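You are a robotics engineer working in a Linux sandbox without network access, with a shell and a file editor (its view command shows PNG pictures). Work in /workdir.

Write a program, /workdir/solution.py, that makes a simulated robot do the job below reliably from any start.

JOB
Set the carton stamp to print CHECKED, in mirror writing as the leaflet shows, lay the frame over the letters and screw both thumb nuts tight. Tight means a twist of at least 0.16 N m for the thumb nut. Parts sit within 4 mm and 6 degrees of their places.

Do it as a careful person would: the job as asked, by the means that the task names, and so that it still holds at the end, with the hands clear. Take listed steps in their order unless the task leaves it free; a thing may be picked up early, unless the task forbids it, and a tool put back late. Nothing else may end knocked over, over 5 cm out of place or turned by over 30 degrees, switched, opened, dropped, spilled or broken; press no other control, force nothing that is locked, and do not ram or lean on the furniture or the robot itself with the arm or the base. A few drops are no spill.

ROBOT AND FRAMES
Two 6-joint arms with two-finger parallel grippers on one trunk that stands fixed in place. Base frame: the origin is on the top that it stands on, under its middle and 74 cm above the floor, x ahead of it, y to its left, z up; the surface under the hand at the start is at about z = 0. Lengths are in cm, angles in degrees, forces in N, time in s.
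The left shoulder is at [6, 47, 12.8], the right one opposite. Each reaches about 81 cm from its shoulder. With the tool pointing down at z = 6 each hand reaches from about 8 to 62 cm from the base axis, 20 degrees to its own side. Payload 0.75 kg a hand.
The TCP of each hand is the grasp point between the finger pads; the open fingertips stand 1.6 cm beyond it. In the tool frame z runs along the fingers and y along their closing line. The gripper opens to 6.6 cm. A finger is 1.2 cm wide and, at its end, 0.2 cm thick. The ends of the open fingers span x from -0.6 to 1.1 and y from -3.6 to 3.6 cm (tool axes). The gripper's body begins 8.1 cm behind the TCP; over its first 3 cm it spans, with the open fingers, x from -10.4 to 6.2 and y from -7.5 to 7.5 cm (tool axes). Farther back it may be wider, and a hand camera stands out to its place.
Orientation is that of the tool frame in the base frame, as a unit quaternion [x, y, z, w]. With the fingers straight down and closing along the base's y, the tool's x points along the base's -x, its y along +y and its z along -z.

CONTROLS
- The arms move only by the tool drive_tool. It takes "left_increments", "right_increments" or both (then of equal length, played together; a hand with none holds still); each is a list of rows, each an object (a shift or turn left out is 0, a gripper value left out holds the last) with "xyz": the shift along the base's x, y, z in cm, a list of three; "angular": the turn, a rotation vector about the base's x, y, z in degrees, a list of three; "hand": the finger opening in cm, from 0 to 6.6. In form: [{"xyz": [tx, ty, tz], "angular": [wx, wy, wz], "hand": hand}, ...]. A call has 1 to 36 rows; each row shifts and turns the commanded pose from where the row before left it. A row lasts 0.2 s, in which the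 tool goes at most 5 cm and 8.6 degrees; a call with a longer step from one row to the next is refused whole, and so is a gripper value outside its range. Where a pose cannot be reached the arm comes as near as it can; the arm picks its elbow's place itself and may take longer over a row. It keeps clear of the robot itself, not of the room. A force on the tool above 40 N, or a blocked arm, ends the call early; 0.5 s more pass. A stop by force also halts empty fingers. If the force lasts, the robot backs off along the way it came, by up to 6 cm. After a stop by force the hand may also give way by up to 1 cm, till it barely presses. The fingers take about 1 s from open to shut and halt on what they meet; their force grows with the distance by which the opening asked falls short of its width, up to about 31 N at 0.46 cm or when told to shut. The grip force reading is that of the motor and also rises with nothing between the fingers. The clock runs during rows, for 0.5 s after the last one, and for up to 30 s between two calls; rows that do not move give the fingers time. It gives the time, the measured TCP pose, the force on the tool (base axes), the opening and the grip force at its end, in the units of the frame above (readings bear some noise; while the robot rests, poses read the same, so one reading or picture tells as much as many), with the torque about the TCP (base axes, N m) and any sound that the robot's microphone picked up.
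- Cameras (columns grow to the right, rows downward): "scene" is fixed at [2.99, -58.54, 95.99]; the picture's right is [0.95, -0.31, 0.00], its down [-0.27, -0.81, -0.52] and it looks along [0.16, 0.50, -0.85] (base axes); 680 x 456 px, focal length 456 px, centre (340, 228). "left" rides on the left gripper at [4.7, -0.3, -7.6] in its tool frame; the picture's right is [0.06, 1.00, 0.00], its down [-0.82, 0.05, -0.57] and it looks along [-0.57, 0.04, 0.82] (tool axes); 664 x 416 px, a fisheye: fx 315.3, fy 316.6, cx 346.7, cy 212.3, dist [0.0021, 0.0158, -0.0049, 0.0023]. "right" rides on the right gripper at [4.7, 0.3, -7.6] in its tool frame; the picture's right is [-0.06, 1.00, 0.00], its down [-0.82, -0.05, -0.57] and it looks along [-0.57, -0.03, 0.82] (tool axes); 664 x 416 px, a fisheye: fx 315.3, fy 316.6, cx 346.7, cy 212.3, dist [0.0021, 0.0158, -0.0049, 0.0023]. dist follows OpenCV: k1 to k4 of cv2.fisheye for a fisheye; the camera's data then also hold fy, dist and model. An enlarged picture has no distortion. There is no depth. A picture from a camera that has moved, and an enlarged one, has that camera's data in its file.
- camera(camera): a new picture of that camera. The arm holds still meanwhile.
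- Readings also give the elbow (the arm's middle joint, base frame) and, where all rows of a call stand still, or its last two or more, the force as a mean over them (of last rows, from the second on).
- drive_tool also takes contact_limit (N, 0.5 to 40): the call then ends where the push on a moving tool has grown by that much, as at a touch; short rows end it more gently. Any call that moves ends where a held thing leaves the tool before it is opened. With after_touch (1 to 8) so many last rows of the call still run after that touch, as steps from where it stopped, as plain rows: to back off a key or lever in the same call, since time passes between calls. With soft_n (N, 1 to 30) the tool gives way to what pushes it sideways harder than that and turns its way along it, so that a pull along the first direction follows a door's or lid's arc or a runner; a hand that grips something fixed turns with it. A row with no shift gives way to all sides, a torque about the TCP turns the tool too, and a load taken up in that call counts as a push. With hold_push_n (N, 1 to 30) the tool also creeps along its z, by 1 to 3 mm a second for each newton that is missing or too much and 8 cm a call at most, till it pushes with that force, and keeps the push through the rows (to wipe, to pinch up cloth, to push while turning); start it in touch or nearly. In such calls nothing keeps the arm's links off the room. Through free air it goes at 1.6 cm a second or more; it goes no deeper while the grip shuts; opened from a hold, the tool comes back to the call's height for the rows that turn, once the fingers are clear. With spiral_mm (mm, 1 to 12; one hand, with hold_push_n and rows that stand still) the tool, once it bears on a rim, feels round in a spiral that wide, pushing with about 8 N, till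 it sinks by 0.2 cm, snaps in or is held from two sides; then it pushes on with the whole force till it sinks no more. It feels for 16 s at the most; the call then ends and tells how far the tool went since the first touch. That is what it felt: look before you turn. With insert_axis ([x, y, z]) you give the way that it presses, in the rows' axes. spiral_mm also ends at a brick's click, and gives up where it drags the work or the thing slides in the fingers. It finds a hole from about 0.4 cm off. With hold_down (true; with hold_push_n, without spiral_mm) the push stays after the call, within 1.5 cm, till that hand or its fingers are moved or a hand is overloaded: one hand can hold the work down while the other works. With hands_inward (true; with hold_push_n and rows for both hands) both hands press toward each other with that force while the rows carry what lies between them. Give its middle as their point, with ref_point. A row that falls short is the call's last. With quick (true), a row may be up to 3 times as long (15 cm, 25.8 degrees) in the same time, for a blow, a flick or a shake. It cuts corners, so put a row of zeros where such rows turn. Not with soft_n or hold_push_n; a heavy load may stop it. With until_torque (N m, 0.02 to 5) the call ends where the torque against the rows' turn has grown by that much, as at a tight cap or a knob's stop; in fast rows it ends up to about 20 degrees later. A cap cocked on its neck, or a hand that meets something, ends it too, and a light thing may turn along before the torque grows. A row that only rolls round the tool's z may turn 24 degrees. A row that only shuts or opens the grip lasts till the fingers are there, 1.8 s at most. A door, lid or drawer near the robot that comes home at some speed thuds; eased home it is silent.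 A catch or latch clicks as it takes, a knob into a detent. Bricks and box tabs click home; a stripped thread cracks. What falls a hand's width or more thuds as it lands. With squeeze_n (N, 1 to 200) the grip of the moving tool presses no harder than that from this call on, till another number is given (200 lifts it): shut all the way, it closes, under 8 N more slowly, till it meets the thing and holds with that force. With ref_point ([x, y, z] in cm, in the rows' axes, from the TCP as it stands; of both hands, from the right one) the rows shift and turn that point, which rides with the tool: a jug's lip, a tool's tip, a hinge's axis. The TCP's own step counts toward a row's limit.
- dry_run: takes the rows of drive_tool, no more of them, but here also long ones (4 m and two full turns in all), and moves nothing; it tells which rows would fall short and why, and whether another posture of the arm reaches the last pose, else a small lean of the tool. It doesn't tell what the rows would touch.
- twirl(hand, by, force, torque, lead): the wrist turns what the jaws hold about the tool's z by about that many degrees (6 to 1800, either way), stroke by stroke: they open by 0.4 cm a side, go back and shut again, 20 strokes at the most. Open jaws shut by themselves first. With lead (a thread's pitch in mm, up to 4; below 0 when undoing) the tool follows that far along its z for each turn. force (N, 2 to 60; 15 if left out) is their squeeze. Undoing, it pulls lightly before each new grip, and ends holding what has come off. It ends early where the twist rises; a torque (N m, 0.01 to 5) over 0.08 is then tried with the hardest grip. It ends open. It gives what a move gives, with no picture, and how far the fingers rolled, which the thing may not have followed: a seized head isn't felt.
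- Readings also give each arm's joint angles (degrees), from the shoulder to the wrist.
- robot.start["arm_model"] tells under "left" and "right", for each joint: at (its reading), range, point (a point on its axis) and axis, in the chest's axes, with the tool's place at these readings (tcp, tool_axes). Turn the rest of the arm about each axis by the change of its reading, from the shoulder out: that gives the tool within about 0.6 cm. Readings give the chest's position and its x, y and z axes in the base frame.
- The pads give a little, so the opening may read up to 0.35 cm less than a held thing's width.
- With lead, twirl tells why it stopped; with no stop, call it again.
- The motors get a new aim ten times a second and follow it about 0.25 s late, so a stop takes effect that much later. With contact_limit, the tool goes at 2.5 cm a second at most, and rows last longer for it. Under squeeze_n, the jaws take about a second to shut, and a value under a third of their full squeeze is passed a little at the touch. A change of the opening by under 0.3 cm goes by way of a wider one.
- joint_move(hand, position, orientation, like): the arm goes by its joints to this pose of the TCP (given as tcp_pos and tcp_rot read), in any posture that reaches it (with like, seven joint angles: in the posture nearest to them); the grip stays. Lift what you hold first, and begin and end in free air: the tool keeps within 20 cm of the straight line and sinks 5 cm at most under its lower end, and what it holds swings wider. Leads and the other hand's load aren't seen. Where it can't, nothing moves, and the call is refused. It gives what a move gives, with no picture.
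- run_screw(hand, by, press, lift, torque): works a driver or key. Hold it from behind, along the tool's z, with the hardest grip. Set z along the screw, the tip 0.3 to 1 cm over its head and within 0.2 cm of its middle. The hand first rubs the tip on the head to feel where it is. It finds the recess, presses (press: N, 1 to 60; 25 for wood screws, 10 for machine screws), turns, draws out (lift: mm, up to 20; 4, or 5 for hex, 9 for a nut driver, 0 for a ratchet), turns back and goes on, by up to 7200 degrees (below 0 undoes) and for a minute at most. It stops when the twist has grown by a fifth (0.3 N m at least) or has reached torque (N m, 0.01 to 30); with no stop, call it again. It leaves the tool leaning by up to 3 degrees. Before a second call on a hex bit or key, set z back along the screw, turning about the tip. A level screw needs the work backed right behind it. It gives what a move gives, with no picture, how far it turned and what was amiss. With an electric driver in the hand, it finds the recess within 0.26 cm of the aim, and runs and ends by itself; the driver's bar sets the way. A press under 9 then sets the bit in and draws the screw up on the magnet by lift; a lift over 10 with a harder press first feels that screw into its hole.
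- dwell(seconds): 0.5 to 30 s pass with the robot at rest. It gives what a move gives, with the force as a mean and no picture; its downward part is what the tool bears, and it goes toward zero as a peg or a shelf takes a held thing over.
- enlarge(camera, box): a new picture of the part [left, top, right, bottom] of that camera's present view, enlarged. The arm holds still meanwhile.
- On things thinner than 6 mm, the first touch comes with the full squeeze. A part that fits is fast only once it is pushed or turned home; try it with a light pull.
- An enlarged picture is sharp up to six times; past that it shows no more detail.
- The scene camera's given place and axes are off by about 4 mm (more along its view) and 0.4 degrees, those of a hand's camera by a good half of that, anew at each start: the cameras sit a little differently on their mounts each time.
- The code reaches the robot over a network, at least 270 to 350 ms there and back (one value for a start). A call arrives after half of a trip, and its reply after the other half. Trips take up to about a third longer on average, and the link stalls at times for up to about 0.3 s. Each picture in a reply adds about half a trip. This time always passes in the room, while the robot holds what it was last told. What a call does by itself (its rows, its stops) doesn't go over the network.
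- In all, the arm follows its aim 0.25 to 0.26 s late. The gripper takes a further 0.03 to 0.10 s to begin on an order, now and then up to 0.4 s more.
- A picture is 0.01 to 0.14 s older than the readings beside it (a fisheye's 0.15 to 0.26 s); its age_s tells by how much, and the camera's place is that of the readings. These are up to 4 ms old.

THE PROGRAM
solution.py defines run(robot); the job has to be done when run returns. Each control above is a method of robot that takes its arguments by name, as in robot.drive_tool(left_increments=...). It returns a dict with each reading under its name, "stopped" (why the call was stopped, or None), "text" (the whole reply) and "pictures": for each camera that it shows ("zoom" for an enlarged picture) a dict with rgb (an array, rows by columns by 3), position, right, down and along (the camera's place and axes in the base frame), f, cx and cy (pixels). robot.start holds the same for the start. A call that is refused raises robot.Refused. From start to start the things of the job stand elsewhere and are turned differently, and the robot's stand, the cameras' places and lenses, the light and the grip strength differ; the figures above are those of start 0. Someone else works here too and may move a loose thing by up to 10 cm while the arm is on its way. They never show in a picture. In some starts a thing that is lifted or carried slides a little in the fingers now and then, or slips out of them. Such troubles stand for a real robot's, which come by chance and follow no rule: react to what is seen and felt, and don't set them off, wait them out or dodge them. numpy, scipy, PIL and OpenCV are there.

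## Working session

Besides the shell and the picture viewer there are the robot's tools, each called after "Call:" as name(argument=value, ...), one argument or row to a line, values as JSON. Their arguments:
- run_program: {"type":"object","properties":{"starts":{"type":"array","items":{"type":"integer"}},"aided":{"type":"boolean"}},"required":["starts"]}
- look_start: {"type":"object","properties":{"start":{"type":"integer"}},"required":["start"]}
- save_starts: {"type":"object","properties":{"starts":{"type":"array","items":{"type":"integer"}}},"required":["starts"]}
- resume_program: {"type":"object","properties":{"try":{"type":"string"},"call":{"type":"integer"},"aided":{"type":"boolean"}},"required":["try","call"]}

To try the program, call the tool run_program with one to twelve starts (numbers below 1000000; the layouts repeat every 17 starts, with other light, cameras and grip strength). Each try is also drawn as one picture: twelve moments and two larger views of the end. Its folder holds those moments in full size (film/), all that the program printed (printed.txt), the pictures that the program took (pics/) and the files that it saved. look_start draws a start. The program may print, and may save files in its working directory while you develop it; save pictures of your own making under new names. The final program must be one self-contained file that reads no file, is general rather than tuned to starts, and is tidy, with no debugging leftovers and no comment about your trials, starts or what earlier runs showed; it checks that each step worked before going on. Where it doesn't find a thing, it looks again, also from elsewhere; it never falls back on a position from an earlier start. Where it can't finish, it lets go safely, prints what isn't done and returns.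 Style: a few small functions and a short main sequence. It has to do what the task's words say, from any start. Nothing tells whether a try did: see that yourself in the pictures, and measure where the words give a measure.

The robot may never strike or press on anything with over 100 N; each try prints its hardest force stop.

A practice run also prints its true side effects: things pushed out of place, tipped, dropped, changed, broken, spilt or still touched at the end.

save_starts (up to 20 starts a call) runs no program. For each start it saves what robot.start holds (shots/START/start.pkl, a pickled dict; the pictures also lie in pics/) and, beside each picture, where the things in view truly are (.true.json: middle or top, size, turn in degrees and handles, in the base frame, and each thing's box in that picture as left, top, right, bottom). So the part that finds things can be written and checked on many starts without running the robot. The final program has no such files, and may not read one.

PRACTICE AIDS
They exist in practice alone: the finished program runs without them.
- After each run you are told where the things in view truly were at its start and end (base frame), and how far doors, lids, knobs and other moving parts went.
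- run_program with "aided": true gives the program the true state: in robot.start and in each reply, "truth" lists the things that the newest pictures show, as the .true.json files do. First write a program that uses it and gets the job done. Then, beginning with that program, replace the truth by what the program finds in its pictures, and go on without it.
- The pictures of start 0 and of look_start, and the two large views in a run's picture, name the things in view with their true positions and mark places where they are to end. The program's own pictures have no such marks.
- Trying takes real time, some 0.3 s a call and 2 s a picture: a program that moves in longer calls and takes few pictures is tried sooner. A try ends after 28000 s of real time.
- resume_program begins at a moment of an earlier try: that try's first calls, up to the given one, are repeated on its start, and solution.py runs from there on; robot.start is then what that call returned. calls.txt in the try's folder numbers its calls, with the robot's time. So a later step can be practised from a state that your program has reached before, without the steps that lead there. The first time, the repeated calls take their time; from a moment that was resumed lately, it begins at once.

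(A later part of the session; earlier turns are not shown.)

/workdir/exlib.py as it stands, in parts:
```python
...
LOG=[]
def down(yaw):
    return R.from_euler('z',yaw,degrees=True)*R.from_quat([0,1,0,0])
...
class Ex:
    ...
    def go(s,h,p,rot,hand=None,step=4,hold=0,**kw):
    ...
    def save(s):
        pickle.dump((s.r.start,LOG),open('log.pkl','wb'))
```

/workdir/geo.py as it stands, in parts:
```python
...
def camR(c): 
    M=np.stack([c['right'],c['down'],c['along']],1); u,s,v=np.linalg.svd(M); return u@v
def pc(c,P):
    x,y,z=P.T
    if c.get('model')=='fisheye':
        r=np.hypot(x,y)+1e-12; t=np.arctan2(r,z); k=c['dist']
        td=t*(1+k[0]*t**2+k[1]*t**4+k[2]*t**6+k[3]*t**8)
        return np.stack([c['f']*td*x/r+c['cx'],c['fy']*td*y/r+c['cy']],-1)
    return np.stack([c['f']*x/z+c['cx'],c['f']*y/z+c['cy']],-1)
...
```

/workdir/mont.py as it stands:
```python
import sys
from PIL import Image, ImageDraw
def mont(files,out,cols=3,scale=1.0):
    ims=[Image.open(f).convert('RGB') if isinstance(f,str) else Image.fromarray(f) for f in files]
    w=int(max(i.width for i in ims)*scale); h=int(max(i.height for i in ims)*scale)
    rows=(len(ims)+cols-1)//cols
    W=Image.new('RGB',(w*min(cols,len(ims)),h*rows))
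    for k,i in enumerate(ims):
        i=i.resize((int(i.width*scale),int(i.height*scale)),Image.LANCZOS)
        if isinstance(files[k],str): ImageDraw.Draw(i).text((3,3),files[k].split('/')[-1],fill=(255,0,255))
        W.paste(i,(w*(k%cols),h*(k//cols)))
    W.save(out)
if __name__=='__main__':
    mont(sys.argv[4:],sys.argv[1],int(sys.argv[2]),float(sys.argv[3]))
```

View /workdir/v/a.png

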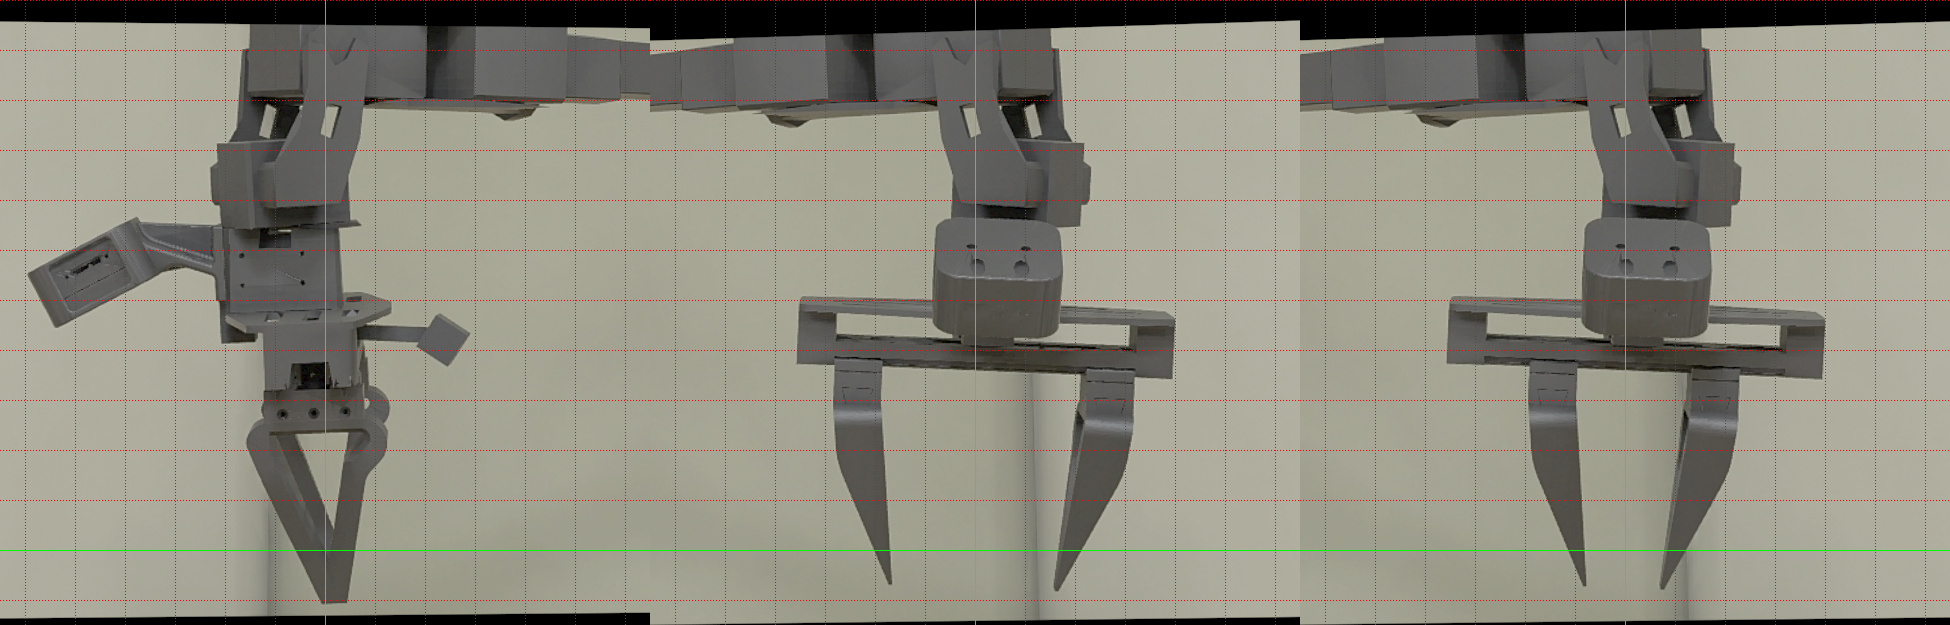

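```bash
cd /workdir; cat > g7.py <<'EOF'
from geo import *
s,L=pickle.load(open('runs/006_start2/log.pkl','rb'))
Z=[l for l in L if l[0]=='zoom' and l[2]=='f']; out=[]
for l in Z:
    h=l[1]; c=l[3]['pictures']['zoom']; r=l[4]; M=R.from_quat(r[h+'_tcp_rot']).as_matrix(); p=np.array(r[h+'_tcp_pos'])
    w=r[h+'_grip_width']
    print(h,w,(M.T@(c['position']-p)).round(3),(M.T@camR(c)).round(4).T.tolist(),c['f'],c['cx'],c['cy'])
    im=(255*(c['rgb']/255)**.5).astype(np.uint8)
    for sg in (-1,1):
        for x in (-.6,0,.5,1.1):
            u=pc(c,((p+M@[x,sg*w/2,1.6])[None]-c['position'])@camR(c))[0]; cv2.circle(im,(int(u[0]),int(u[1])),2,(255,0,0),-1)
    out.append(im[150:480])
mont(out[:2]+out[4:6],'v/a.png',2,1)
EOF
python3 g7.py
```

```text
left 6.59 [ 4.694 -0.329 -7.505] [[0.0611, 0.9981, 0.0009], [-0.8169, 0.0505, -0.5745], [-0.5735, 0.0343, 0.8185]] 758.7 336.8 419.8
right 6.59 [ 4.71   0.321 -7.544] [[-0.0584, 0.9983, 0.0021], [-0.8179, -0.0467, -0.5735], [-0.5724, -0.0352, 0.8192]] 758.7 336.8 419.8
left 4.48 [ 4.704 -0.309 -7.505] [[0.0611, 0.9981, 0.0012], [-0.8164, 0.0507, -0.5753], [-0.5743, 0.0342, 0.8179]] 758.7 336.8 419.8
right 4.5 [ 4.695  0.326 -7.566] [[-0.0594, 0.9982, 0.0003], [-0.8174, -0.0485, -0.574], [-0.573, -0.0343, 0.8189]] 758.7 336.8 419.8
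left 2.81 [ 4.719 -0.354 -7.524] [[0.061, 0.9981, -0.0004], [-0.817, 0.0497, -0.5744], [-0.5733, 0.0354, 0.8186]] 758.7 336.8 419.8
right 2.78 [ 4.701  0.336 -7.546] [[-0.0589, 0.9983, 0.0001], [-0.8165, -0.0481, -0.5754], [-0.5743, -0.034, 0.8179]] 758.7 336.8 419.8
left 1.02 [ 4.714 -0.354 -7.533] [[0.0608, 0.9981, 0.0001], [-0.8175, 0.0499, -0.5737], [-0.5726, 0.0348, 0.8191]] 758.7 336.8 419.8
right 0.99 [ 4.731  0.327 -7.576] [[-0.0592, 0.9982, 0.0], [-0.8163, -0.0484, -0.5756], [-0.5745, -0.0341, 0.8178]] 758.7 336.8 419.8
```

View /workdir/v/a.png

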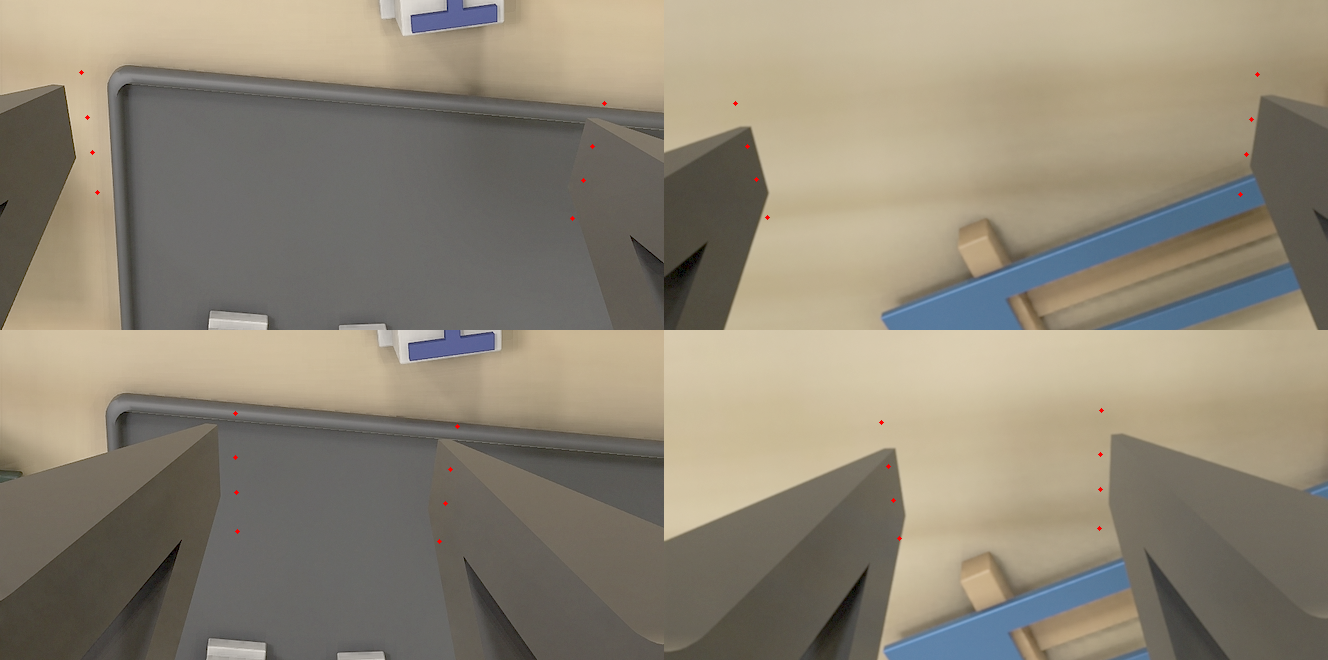

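```bash
cd /workdir; cat > ex4.py <<'EOF'
def run(robot):
    np.set_printoptions(suppress=True,linewidth=200,precision=2,floatmode='fixed',sign=' ')
    e=Ex(robot); h='right'; rng=np.random.default_rng(1)
    e.go('left',[30,42,28],down(0)); e.go(h,[28,-10,26],down(0)); e.go(h,[28,-10,20],down(-90))
    def err(p,rot):
        r=e.last; return np.r_[p-np.array(r[h+'_tcp_pos']),(rot*R.from_quat(r[h+'_tcp_rot']).inv()).as_rotvec(degrees=True)]
    def rows(path):
        d=np.diff(np.r_[[np.zeros(6)],path],axis=0)
        e.last=robot.drive_tool(right_increments=[{'xyz':list(v[:3]),'angular':list(v[3:])} for v in d])
        p0,r0=e.cmd[h]
        for v in d: r0=R.from_rotvec(v[3:],degrees=True)*r0
        e.cmd[h]=(p0+path[-1][:3],r0); LOG.append(('go',h,e.cmd[h][0],r0.as_quat(),e.last))
    for mode in ('int','dither','dither2'):
        for k in range(3):
            p=np.array([28,-10,15.5])+[rng.uniform(-4,4),rng.uniform(-6,6),0]; rot=down(-90)
            e.go(h,p+[3,3,6],rot); e.go(h,p,rot,step=2)
            out=[]
            for it in range(10):
                if it==6: p=p-[0,0,.5]
                if it==7: p=p-[0,0,.5]
                if it==8: p=p-[0,0,.5]
                E=err(p,rot)
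                if mode=='int': rows(np.array([E]))
                else:
                    a=p[:2]-[6,-47]; a=np.r_[a/np.linalg.norm(a),0]; t=np.cross([0,0,1],a)
                    amp=np.r_[a*.35+t*.3+[0,0,.35],0,0,0] if mode=='dither' else np.r_[a*.35+t*.3+[0,0,.1],a*.5+t*.5+[0,0,.5]]
                    rows(np.array([E+amp*s for s in (1.3,-1.3,1,-.8,.6,-.3,0)]))
                out.append(err(p,rot))
            out=np.array(out); print(mode,k); print(' xy',np.linalg.norm(out[:,:2],axis=1),'\n z ',out[:,2],'\n r ',np.linalg.norm(out[:,3:],axis=1))
    e.save()
EOF
cat exlib.py ex4.py > solution.py
```

```text
(no output)
```

Call:
run_program(
  starts=[10,6,12],
)

```text
start 10: the program ran to its end; ended at 201 s after 111 calls; force stops 0; side effects: none; picture: runs/007_start10/film.png
truly, at the start (base frame, cm): letter d block middle [15.1, 21.1, 1.3], turned 79.0 degrees; letter e block middle [38.5, -10.6, 1.3], turned -116.0 degrees; letter k block middle [30.9, 36.6, 1.3], turned 144.0 degrees; letter c block middle [47.4, 21.3, 1.3], turned 5.0 degrees; letter e block middle [20.8, 16.5, 1.3], turned -19.0 degrees; letter h block middle [40.0, 3.5, 1.3], turned 29.0 degrees; letter c block middle [17.9, -5.3, 1.3], turned 48.0 degrees; type frame middle [26.6, -39.8, 1.6], turned -94.0 degrees; thumb nut middle [15.0, -11.7, 0.6], turned 25.0 degrees; thumb nut middle [22.2, -20.6, 0.6], turned 88.0 degrees; frame rest middle [26.6, -39.8, 0.7], turned -94.0 degrees; type tray middle [33.0, 19.5, 0.5], turned -90.0 degrees; letter a block middle [36.3, 11.7, 1.7], turned -92.0 degrees; carton stamp middle [30.0, -10.0, 5.8], turned -90.0 degrees
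truly, at the end (base frame, cm): letter d block middle [15.1, 21.1, 1.3], turned 79.0 degrees; letter e block middle [38.5, -10.6, 1.3], turned -116.0 degrees; letter k block middle [30.9, 36.6, 1.3], turned 144.0 degrees; letter c block middle [47.4, 21.3, 1.3], turned 5.0 degrees; letter e block middle [20.8, 16.5, 1.3], turned -19.0 degrees; letter h block middle [40.0, 3.5, 1.3], turned 29.0 degrees; letter c block middle [17.9, -5.3, 1.3], turned 48.0 degrees; type frame middle [26.6, -39.8, 1.6], turned -94.0 degrees; thumb nut middle [15.0, -11.7, 0.6], turned 25.0 degrees; thumb nut middle [22.2, -20.6, 0.6], turned 88.0 degrees; carton stamp middle [30.0, -10.0, 5.8], turned -90.0 degrees; letter a block middle [36.3, 11.7, 1.7], turned -92.0 degrees; frame rest middle [26.6, -39.8, 0.7], turned -94.0 degrees; type tray middle [33.0, 19.5, 0.5], turned -90.0 degrees; stamp leaflet middle [61.2, -14.8, 13.3], turned -75.0 degrees
int 0
 xy [ 0.06  0.15  0.07  0.14  0.15  0.16  0.20  0.08  0.21  0.20] 
 z  [ 0.02  0.00  0.10  0.07  0.04 -0.32 -0.65 -0.30 -0.12  0.13] 
 r  [ 0.27  0.65  0.50  0.18  0.46  0.26  0.85  0.58  0.41  0.30]
int 1
 xy [ 0.05  0.13  0.14  0.19  0.08  0.19  0.14  0.04  0.08  0.07] 
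 z  [ 0.06  0.07  0.03 -0.06 -0.09 -0.10 -0.39 -0.55 -0.07  0.23] 
 r  [ 0.11  0.18  0.18  0.18  0.30  0.62  0.51  0.64  0.23  0.36]
int 2
 xy [ 0.02  0.07  0.07  0.05  0.11  0.11  0.22  0.09  0.06  0.04] 
 z  [ 0.00 -0.01 -0.03 -0.03 -0.05 -0.07 -0.44 -0.42  0.00  0.14] 
 r  [ 0.26  0.00  0.16  0.16  0.16  0.18  1.05  0.49  0.20  0.27]
dither 0
 xy [ 0.03  0.20  0.07  0.09  0.08  0.12  0.19  0.08  0.03  0.23] 
 z  [-0.01 -0.15 -0.36  0.06 -0.15  0.20 -0.29  0.04 -0.11  0.06] 
 r  [ 0.18  0.16  0.44  0.18  0.18  0.30  0.44  0.23  0.36  0.30]
dither 1
 xy [ 0.23  0.15  0.00  0.08  0.14  0.21  0.11  0.15  0.10  0.10] 
 z  [-0.02  0.04 -0.28 -0.26  0.07  0.13 -0.05  0.09 -0.20 -0.01] 
 r  [ 0.30  0.44  0.36  0.44  0.41  0.40  0.34  0.58  0.36  0.49]
dither 2
 xy [ 0.19  0.11  0.10  0.08  0.04  0.06  0.09  0.17  0.12  0.04] 
 z  [-0.02 -0.58 -0.09 -0.07 -0.17  0.00  0.15 -0.11  0.29 -0.04] 
 r  [ 0.30  0.50  0.36  0.30  0.36  0.23  0.47  0.46  0.28  0.27]
dither2 0
 xy [ 0.23  0.03  0.20  0.02  0.11  0.07  0.11  0.10  0.13  0.13] 
 z  [-0.16 -0.59  0.37 -0.03 -0.08  0.36 -0.31  0.04 -0.06  0.05] 
 r  [ 0.58  0.69  0.54  0.11  0.26  0.50  0.23  0.14  0.46  0.47]
dither2 1
 xy [ 0.17  0.16  0.10  0.17  0.08  0.11  0.07  0.11  0.21  0.09] 
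 z  [-0.50  0.08  0.19  0.34 -0.07 -0.31 -0.08  0.16 -0.07 -0.05] 
 r  [ 0.58  0.37  0.50  0.50  0.26  0.49  0.23  0.48  0.30  0.50]
dither2 2
 xy [ 0.19  0.14  0.03  0.06  0.04  0.05  0.12  0.24  0.23  0.04] 
 z  [ 0.09 -0.10 -0.10  0.00  0.07  0.00  0.05  0.00 -0.33  0.32] 
 r  [ 0.26  0.24  0.11  0.18  0.30  0.30  0.30  0.16  0.54  0.63]

start 6: the program ran to its end; ended at 199 s after 111 calls; force stops 0; side effects: none; picture: runs/007_start6/film.png
truly, at the start (base frame, cm): letter d block middle [17.5, 2.6, 1.3], turned -86.0 degrees; letter e block middle [44.9, -6.1, 1.3], turned -93.0 degrees; letter k block middle [30.6, 28.2, 1.7], turned -77.0 degrees; letter c block middle [49.0, 9.2, 1.3], turned -53.0 degrees; letter e block middle [39.1, -6.2, 1.3], turned -49.0 degrees; letter h block middle [22.2, 22.8, 1.3], turned 118.0 degrees; letter c block middle [41.3, -16.5, 1.3], turned -25.0 degrees; type frame middle [39.4, -46.7, 1.6], turned -127.0 degrees; thumb nut middle [20.7, -18.5, 0.6], turned 72.0 degrees; thumb nut middle [39.4, -23.4, 0.6], turned -89.0 degrees; carton stamp middle [30.0, -15.0, 5.8], turned -90.0 degrees; letter a block middle [35.3, 10.2, 1.7], turned -91.0 degrees; type tray middle [31.8, 18.0, 0.5], turned -89.0 degrees; stamp leaflet middle [61.3, -16.8, 13.3], turned -95.0 degrees; frame rest middle [39.4, -46.7, 0.7], turned -127.0 degrees
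truly, at the end (base frame, cm): letter d block middle [17.5, 2.6, 1.3], turned -86.0 degrees; letter e block middle [44.9, -6.1, 1.3], turned -93.0 degrees; letter k block middle [30.6, 28.2, 1.7], turned -77.0 degrees; letter c block middle [49.0, 9.2, 1.3], turned -53.0 degrees; letter e block middle [39.1, -6.2, 1.3], turned -49.0 degrees; letter h block middle [22.2, 22.8, 1.3], turned 118.0 degrees; letter c block middle [41.3, -16.5, 1.3], turned -25.0 degrees; type frame middle [39.4, -46.7, 1.6], turned -127.0 degrees; thumb nut middle [20.7, -18.5, 0.6], turned 72.0 degrees; thumb nut middle [39.4, -23.4, 0.6], turned -89.0 degrees; carton stamp middle [30.0, -15.0, 5.8], turned -90.0 degrees; letter a block middle [35.3, 10.2, 1.7], turned -91.0 degrees; type tray middle [31.8, 18.0, 0.5], turned -89.0 degrees; stamp leaflet middle [61.3, -16.8, 13.3], turned -95.0 degrees; frame rest middle [39.4, -46.7, 0.7], turned -127.0 degrees
int 0
 xy [ 0.08  0.15  0.24  0.14  0.07  0.08  0.10  0.11  0.11  0.07] 
 z  [-0.04 -0.05 -0.04 -0.17 -0.26 -0.28 -0.45 -0.02  0.09  0.29] 
 r  [ 0.20  0.30  0.48  0.30  0.37  0.20  0.40  0.40  0.26  0.54]
int 1
 xy [ 0.15  0.08  0.08  0.07  0.07  0.04  0.14  0.09  0.08  0.13] 
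 z  [ 0.05 -0.02 -0.04 -0.05 -0.12 -0.49 -0.59 -0.07  0.10  0.12] 
 r  [ 0.32  0.23  0.23  0.23  0.36  0.41  0.72  0.44  0.40  0.51]
int 2
 xy [ 0.08  0.04  0.09  0.11  0.03  0.05  0.06  0.17  0.09  0.03] 
 z  [ 0.04  0.06  0.01  0.00  0.00 -0.05 -0.28 -0.37 -0.34 -0.01] 
 r  [ 0.32  0.16  0.11  0.38  0.30  0.11  0.37  0.47  0.26  0.32]
dither 0
 xy [ 0.03  0.14  0.15  0.12  0.08  0.20  0.07  0.14  0.15  0.19] 
 z  [-0.26 -0.09 -0.43  0.26 -0.12 -0.25  0.11  0.40 -0.12 -0.03] 
 r  [ 0.44  0.30  0.48  0.27  0.18  0.49  0.23  0.37  0.44  0.23]
dither 1
 xy [ 0.19  0.11  0.01  0.14  0.12  0.11  0.10  0.12  0.14  0.07] 
 z  [ 0.04 -0.09 -0.36  0.07 -0.08  0.10  0.08 -0.18  0.19 -0.02] 
 r  [ 0.16  0.24  0.27  0.23  0.44  0.16  0.30  0.28  0.47  0.18]
dither 2
 xy [ 0.24  0.15  0.14  0.04  0.20  0.04  0.04  0.16  0.04  0.10] 
 z  [ 0.03 -0.49  0.08 -0.35 -0.12 -0.05  0.33 -0.24  0.18  0.14] 
 r  [ 0.23  0.47  0.16  0.27  0.36  0.16  0.27  0.00  0.16  0.11]
dither2 0
 xy [ 0.29  0.07  0.13  0.17  0.12  0.15  0.06  0.04  0.03  0.04] 
 z  [-0.34 -0.51  0.02  0.34  0.30 -0.27 -0.25  0.08  0.02  0.16] 
 r  [ 0.61  0.54  0.30  0.81  0.30  0.36  0.60  0.36  0.14  0.20]
dither2 1
 xy [ 0.33  0.27  0.17  0.10  0.13  0.06  0.10  0.13  0.09  0.22] 
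 z  [-0.19 -0.29  0.22 -0.06  0.05 -0.08  0.01 -0.07 -0.10  0.26] 
 r  [ 0.23  0.72  0.60  0.27  0.14  0.26  0.16  0.23  0.16  0.50]
dither2 2
 xy [ 0.27  0.10  0.09  0.00  0.07  0.05  0.19  0.16  0.11  0.07] 
 z  [ 0.02 -0.19  0.06  0.00  0.10 -0.12 -0.02 -0.01 -0.10  0.12] 
 r  [ 0.48  0.49  0.18  0.41  0.23  0.11  0.44  0.32  0.30  0.52]

start 12: the program ran to its end; ended at 202 s after 111 calls; force stops 0; side effects: none; picture: runs/007_start12/film.png
truly, at the start (base frame, cm): letter d block middle [44.4, -8.2, 1.3], turned -176.0 degrees; letter e block middle [21.0, 36.4, 1.3], turned 69.0 degrees; letter k block middle [53.1, 16.2, 1.3], turned -107.0 degrees; letter c block middle [49.6, 29.9, 1.3], turned -27.0 degrees; letter e block middle [13.7, 25.4, 1.3], turned -34.0 degrees; letter h block middle [9.0, 12.3, 1.3], turned -125.0 degrees; letter c block middle [48.9, -2.4, 1.3], turned 128.0 degrees; type frame middle [39.3, -35.3, 1.6], turned -96.0 degrees; thumb nut middle [30.8, -30.0, 0.6], turned 36.0 degrees; thumb nut middle [50.3, -38.2, 0.6], turned -5.0 degrees; carton stamp middle [30.0, -10.0, 5.8], turned -90.0 degrees; letter a block middle [36.3, 11.7, 1.7], turned -92.0 degrees; type tray middle [33.0, 19.5, 0.5], turned -90.0 degrees; frame rest middle [39.3, -35.3, 0.7], turned -96.0 degrees; stamp leaflet middle [63.8, -8.7, 13.3], turned -93.0 degrees
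truly, at the end (base frame, cm): letter d block middle [44.4, -8.2, 1.3], turned -176.0 degrees; letter e block middle [21.0, 36.4, 1.3], turned 69.0 degrees; letter k block middle [53.1, 16.2, 1.3], turned -107.0 degrees; letter c block middle [49.6, 29.9, 1.3], turned -27.0 degrees; letter e block middle [13.7, 25.4, 1.3], turned -34.0 degrees; letter h block middle [9.0, 12.3, 1.3], turned -125.0 degrees; letter c block middle [48.9, -2.4, 1.3], turned 128.0 degrees; type frame middle [39.3, -35.3, 1.6], turned -96.0 degrees; thumb nut middle [30.8, -30.0, 0.6], turned 36.0 degrees; thumb nut middle [50.3, -38.2, 0.6], turned -5.0 degrees; carton stamp middle [30.0, -10.0, 5.8], turned -90.0 degrees; letter a block middle [36.3, 11.7, 1.7], turned -92.0 degrees; frame rest middle [39.3, -35.3, 0.7], turned -96.0 degrees; type tray middle [33.0, 19.5, 0.5], turned -90.0 degrees; stamp leaflet middle [63.8, -8.7, 13.3], turned -93.0 degrees
int 0
 xy [ 0.13  0.11  0.17  0.19  0.13  0.11  0.06  0.20  0.05  0.04] 
 z  [ 0.03  0.07 -0.06 -0.08 -0.11 -0.14 -0.73 -0.35  0.04  0.12] 
 r  [ 0.61  0.23  0.51  0.34  0.20  0.16  0.74  0.60  0.30  0.30]
int 1
 xy [ 0.15  0.02  0.05  0.07  0.16  0.14  0.21  0.20  0.10  0.08] 
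 z  [ 0.00 -0.01 -0.02 -0.02 -0.04 -0.08 -0.39 -0.37 -0.42 -0.04] 
 r  [ 0.26  0.16  0.47  0.34  0.36  0.36  0.81  0.51  0.50  0.50]
int 2
 xy [ 0.06  0.03  0.03  0.11  0.14  0.07  0.20  0.05  0.06  0.01] 
 z  [ 0.01  0.03  0.03  0.03  0.01 -0.10 -0.64 -0.32  0.08  0.14] 
 r  [ 0.37  0.50  0.20  0.11  0.36  0.44  0.84  0.64  0.36  0.30]
dither 0
 xy [ 0.10  0.12  0.09  0.09  0.10  0.10  0.07  0.13  0.14  0.12] 
 z  [ 0.05 -0.14 -0.13 -0.09  0.01 -0.28  0.00 -0.08  0.00 -0.02] 
 r  [ 0.58  0.60  0.23  0.16  0.16  0.40  0.40  0.44  0.30  0.16]
dither 1
 xy [ 0.17  0.27  0.08  0.14  0.11  0.06  0.01  0.05  0.05  0.09] 
 z  [ 0.03 -0.18 -0.28 -0.10  0.02  0.22 -0.13  0.07 -0.22  0.08] 
 r  [ 0.30  0.16  0.50  0.18  0.08  0.34  0.00  0.14  0.08  0.14]
dither 2
 xy [ 0.19  0.10  0.02  0.05  0.13  0.10  0.12  0.17  0.12  0.17] 
 z  [-0.07 -0.17 -0.27  0.01 -0.34  0.31  0.12 -0.07 -0.20  0.07] 
 r  [ 0.28  0.18  0.54  0.49  0.20  0.48  0.41  0.61  0.34  0.41]
dither2 0
 xy [ 0.20  0.14  0.09  0.11  0.09  0.04  0.16  0.12  0.11  0.09] 
 z  [-0.34 -0.15 -0.02 -0.03  0.20 -0.09  0.21 -0.26  0.13 -0.33] 
 r  [ 0.24  0.44  0.23  0.27  0.36  0.16  0.37  0.26  0.23  0.36]
dither2 1
 xy [ 0.22  0.10  0.03  0.10  0.02  0.04  0.09  0.10  0.08  0.10] 
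 z  [-0.20 -0.23 -0.01 -0.13  0.16  0.24 -0.12  0.08 -0.07 -0.07] 
 r  [ 0.36  0.36  0.36  0.18  0.30  0.11  0.36  0.30  0.34  0.44]
dither2 2
 xy [ 0.23  0.15  0.23  0.11  0.05  0.20  0.03  0.16  0.07  0.24] 
 z  [-0.03 -0.19 -0.15  0.07  0.19  0.18 -0.19 -0.03 -0.25  0.05] 
 r  [ 0.42  0.66  0.16  0.20  0.24  0.37  0.36  0.20  0.37  0.23]
```

```bash
cd /workdir; paste runs/007_start10/printed.txt runs/007_start6/printed.txt runs/007_start12/printed.txt | tr -s ' '
```

```text
int 0	int 0	int 0
 xy [ 0.06 0.15 0.07 0.14 0.15 0.16 0.20 0.08 0.21 0.20] 	 xy [ 0.08 0.15 0.24 0.14 0.07 0.08 0.10 0.11 0.11 0.07] 	 xy [ 0.13 0.11 0.17 0.19 0.13 0.11 0.06 0.20 0.05 0.04] 
 z [ 0.02 0.00 0.10 0.07 0.04 -0.32 -0.65 -0.30 -0.12 0.13] 	 z [-0.04 -0.05 -0.04 -0.17 -0.26 -0.28 -0.45 -0.02 0.09 0.29] 	 z [ 0.03 0.07 -0.06 -0.08 -0.11 -0.14 -0.73 -0.35 0.04 0.12] 
 r [ 0.27 0.65 0.50 0.18 0.46 0.26 0.85 0.58 0.41 0.30]	 r [ 0.20 0.30 0.48 0.30 0.37 0.20 0.40 0.40 0.26 0.54]	 r [ 0.61 0.23 0.51 0.34 0.20 0.16 0.74 0.60 0.30 0.30]
int 1	int 1	int 1
 xy [ 0.05 0.13 0.14 0.19 0.08 0.19 0.14 0.04 0.08 0.07] 	 xy [ 0.15 0.08 0.08 0.07 0.07 0.04 0.14 0.09 0.08 0.13] 	 xy [ 0.15 0.02 0.05 0.07 0.16 0.14 0.21 0.20 0.10 0.08] 
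 z [ 0.06 0.07 0.03 -0.06 -0.09 -0.10 -0.39 -0.55 -0.07 0.23] 	 z [ 0.05 -0.02 -0.04 -0.05 -0.12 -0.49 -0.59 -0.07 0.10 0.12] 	 z [ 0.00 -0.01 -0.02 -0.02 -0.04 -0.08 -0.39 -0.37 -0.42 -0.04] 
 r [ 0.11 0.18 0.18 0.18 0.30 0.62 0.51 0.64 0.23 0.36]	 r [ 0.32 0.23 0.23 0.23 0.36 0.41 0.72 0.44 0.40 0.51]	 r [ 0.26 0.16 0.47 0.34 0.36 0.36 0.81 0.51 0.50 0.50]
int 2	int 2	int 2
 xy [ 0.02 0.07 0.07 0.05 0.11 0.11 0.22 0.09 0.06 0.04] 	 xy [ 0.08 0.04 0.09 0.11 0.03 0.05 0.06 0.17 0.09 0.03] 	 xy [ 0.06 0.03 0.03 0.11 0.14 0.07 0.20 0.05 0.06 0.01] 
 z [ 0.00 -0.01 -0.03 -0.03 -0.05 -0.07 -0.44 -0.42 0.00 0.14] 	 z [ 0.04 0.06 0.01 0.00 0.00 -0.05 -0.28 -0.37 -0.34 -0.01] 	 z [ 0.01 0.03 0.03 0.03 0.01 -0.10 -0.64 -0.32 0.08 0.14] 
 r [ 0.26 0.00 0.16 0.16 0.16 0.18 1.05 0.49 0.20 0.27]	 r [ 0.32 0.16 0.11 0.38 0.30 0.11 0.37 0.47 0.26 0.32]	 r [ 0.37 0.50 0.20 0.11 0.36 0.44 0.84 0.64 0.36 0.30]
dither 0	dither 0	dither 0
 xy [ 0.03 0.20 0.07 0.09 0.08 0.12 0.19 0.08 0.03 0.23] 	 xy [ 0.03 0.14 0.15 0.12 0.08 0.20 0.07 0.14 0.15 0.19] 	 xy [ 0.10 0.12 0.09 0.09 0.10 0.10 0.07 0.13 0.14 0.12] 
 z [-0.01 -0.15 -0.36 0.06 -0.15 0.20 -0.29 0.04 -0.11 0.06] 	 z [-0.26 -0.09 -0.43 0.26 -0.12 -0.25 0.11 0.40 -0.12 -0.03] 	 z [ 0.05 -0.14 -0.13 -0.09 0.01 -0.28 0.00 -0.08 0.00 -0.02] 
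 r [ 0.18 0.16 0.44 0.18 0.18 0.30 0.44 0.23 0.36 0.30]	 r [ 0.44 0.30 0.48 0.27 0.18 0.49 0.23 0.37 0.44 0.23]	 r [ 0.58 0.60 0.23 0.16 0.16 0.40 0.40 0.44 0.30 0.16]
dither 1	dither 1	dither 1
 xy [ 0.23 0.15 0.00 0.08 0.14 0.21 0.11 0.15 0.10 0.10] 	 xy [ 0.19 0.11 0.01 0.14 0.12 0.11 0.10 0.12 0.14 0.07] 	 xy [ 0.17 0.27 0.08 0.14 0.11 0.06 0.01 0.05 0.05 0.09] 
 z [-0.02 0.04 -0.28 -0.26 0.07 0.13 -0.05 0.09 -0.20 -0.01] 	 z [ 0.04 -0.09 -0.36 0.07 -0.08 0.10 0.08 -0.18 0.19 -0.02] 	 z [ 0.03 -0.18 -0.28 -0.10 0.02 0.22 -0.13 0.07 -0.22 0.08] 
 r [ 0.30 0.44 0.36 0.44 0.41 0.40 0.34 0.58 0.36 0.49]	 r [ 0.16 0.24 0.27 0.23 0.44 0.16 0.30 0.28 0.47 0.18]	 r [ 0.30 0.16 0.50 0.18 0.08 0.34 0.00 0.14 0.08 0.14]
dither 2	dither 2	dither 2
 xy [ 0.19 0.11 0.10 0.08 0.04 0.06 0.09 0.17 0.12 0.04] 	 xy [ 0.24 0.15 0.14 0.04 0.20 0.04 0.04 0.16 0.04 0.10] 	 xy [ 0.19 0.10 0.02 0.05 0.13 0.10 0.12 0.17 0.12 0.17] 
 z [-0.02 -0.58 -0.09 -0.07 -0.17 0.00 0.15 -0.11 0.29 -0.04] 	 z [ 0.03 -0.49 0.08 -0.35 -0.12 -0.05 0.33 -0.24 0.18 0.14] 	 z [-0.07 -0.17 -0.27 0.01 -0.34 0.31 0.12 -0.07 -0.20 0.07] 
 r [ 0.30 0.50 0.36 0.30 0.36 0.23 0.47 0.46 0.28 0.27]	 r [ 0.23 0.47 0.16 0.27 0.36 0.16 0.27 0.00 0.16 0.11]	 r [ 0.28 0.18 0.54 0.49 0.20 0.48 0.41 0.61 0.34 0.41]
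dither2 0	dither2 0	dither2 0
 xy [ 0.23 0.03 0.20 0.02 0.11 0.07 0.11 0.10 0.13 0.13] 	 xy [ 0.29 0.07 0.13 0.17 0.12 0.15 0.06 0.04 0.03 0.04] 	 xy [ 0.20 0.14 0.09 0.11 0.09 0.04 0.16 0.12 0.11 0.09] 
 z [-0.16 -0.59 0.37 -0.03 -0.08 0.36 -0.31 0.04 -0.06 0.05] 	 z [-0.34 -0.51 0.02 0.34 0.30 -0.27 -0.25 0.08 0.02 0.16] 	 z [-0.34 -0.15 -0.02 -0.03 0.20 -0.09 0.21 -0.26 0.13 -0.33] 
 r [ 0.58 0.69 0.54 0.11 0.26 0.50 0.23 0.14 0.46 0.47]	 r [ 0.61 0.54 0.30 0.81 0.30 0.36 0.60 0.36 0.14 0.20]	 r [ 0.24 0.44 0.23 0.27 0.36 0.16 0.37 0.26 0.23 0.36]
dither2 1	dither2 1	dither2 1
 xy [ 0.17 0.16 0.10 0.17 0.08 0.11 0.07 0.11 0.21 0.09] 	 xy [ 0.33 0.27 0.17 0.10 0.13 0.06 0.10 0.13 0.09 0.22] 	 xy [ 0.22 0.10 0.03 0.10 0.02 0.04 0.09 0.10 0.08 0.10] 
 z [-0.50 0.08 0.19 0.34 -0.07 -0.31 -0.08 0.16 -0.07 -0.05] 	 z [-0.19 -0.29 0.22 -0.06 0.05 -0.08 0.01 -0.07 -0.10 0.26] 	 z [-0.20 -0.23 -0.01 -0.13 0.16 0.24 -0.12 0.08 -0.07 -0.07] 
 r [ 0.58 0.37 0.50 0.50 0.26 0.49 0.23 0.48 0.30 0.50]	 r [ 0.23 0.72 0.60 0.27 0.14 0.26 0.16 0.23 0.16 0.50]	 r [ 0.36 0.36 0.36 0.18 0.30 0.11 0.36 0.30 0.34 0.44]
dither2 2	dither2 2	dither2 2
 xy [ 0.19 0.14 0.03 0.06 0.04 0.05 0.12 0.24 0.23 0.04] 	 xy [ 0.27 0.10 0.09 0.00 0.07 0.05 0.19 0.16 0.11 0.07] 	 xy [ 0.23 0.15 0.23 0.11 0.05 0.20 0.03 0.16 0.07 0.24] 
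 z [ 0.09 -0.10 -0.10 0.00 0.07 0.00 0.05 0.00 -0.33 0.32] 	 z [ 0.02 -0.19 0.06 0.00 0.10 -0.12 -0.02 -0.01 -0.10 0.12] 	 z [-0.03 -0.19 -0.15 0.07 0.19 0.18 -0.19 -0.03 -0.25 0.05] 
 r [ 0.26 0.24 0.11 0.18 0.30 0.30 0.30 0.16 0.54 0.63]	 r [ 0.48 0.49 0.18 0.41 0.23 0.11 0.44 0.32 0.30 0.52]	 r [ 0.42 0.66 0.16 0.20 0.24 0.37 0.36 0.20 0.37 0.23]
```

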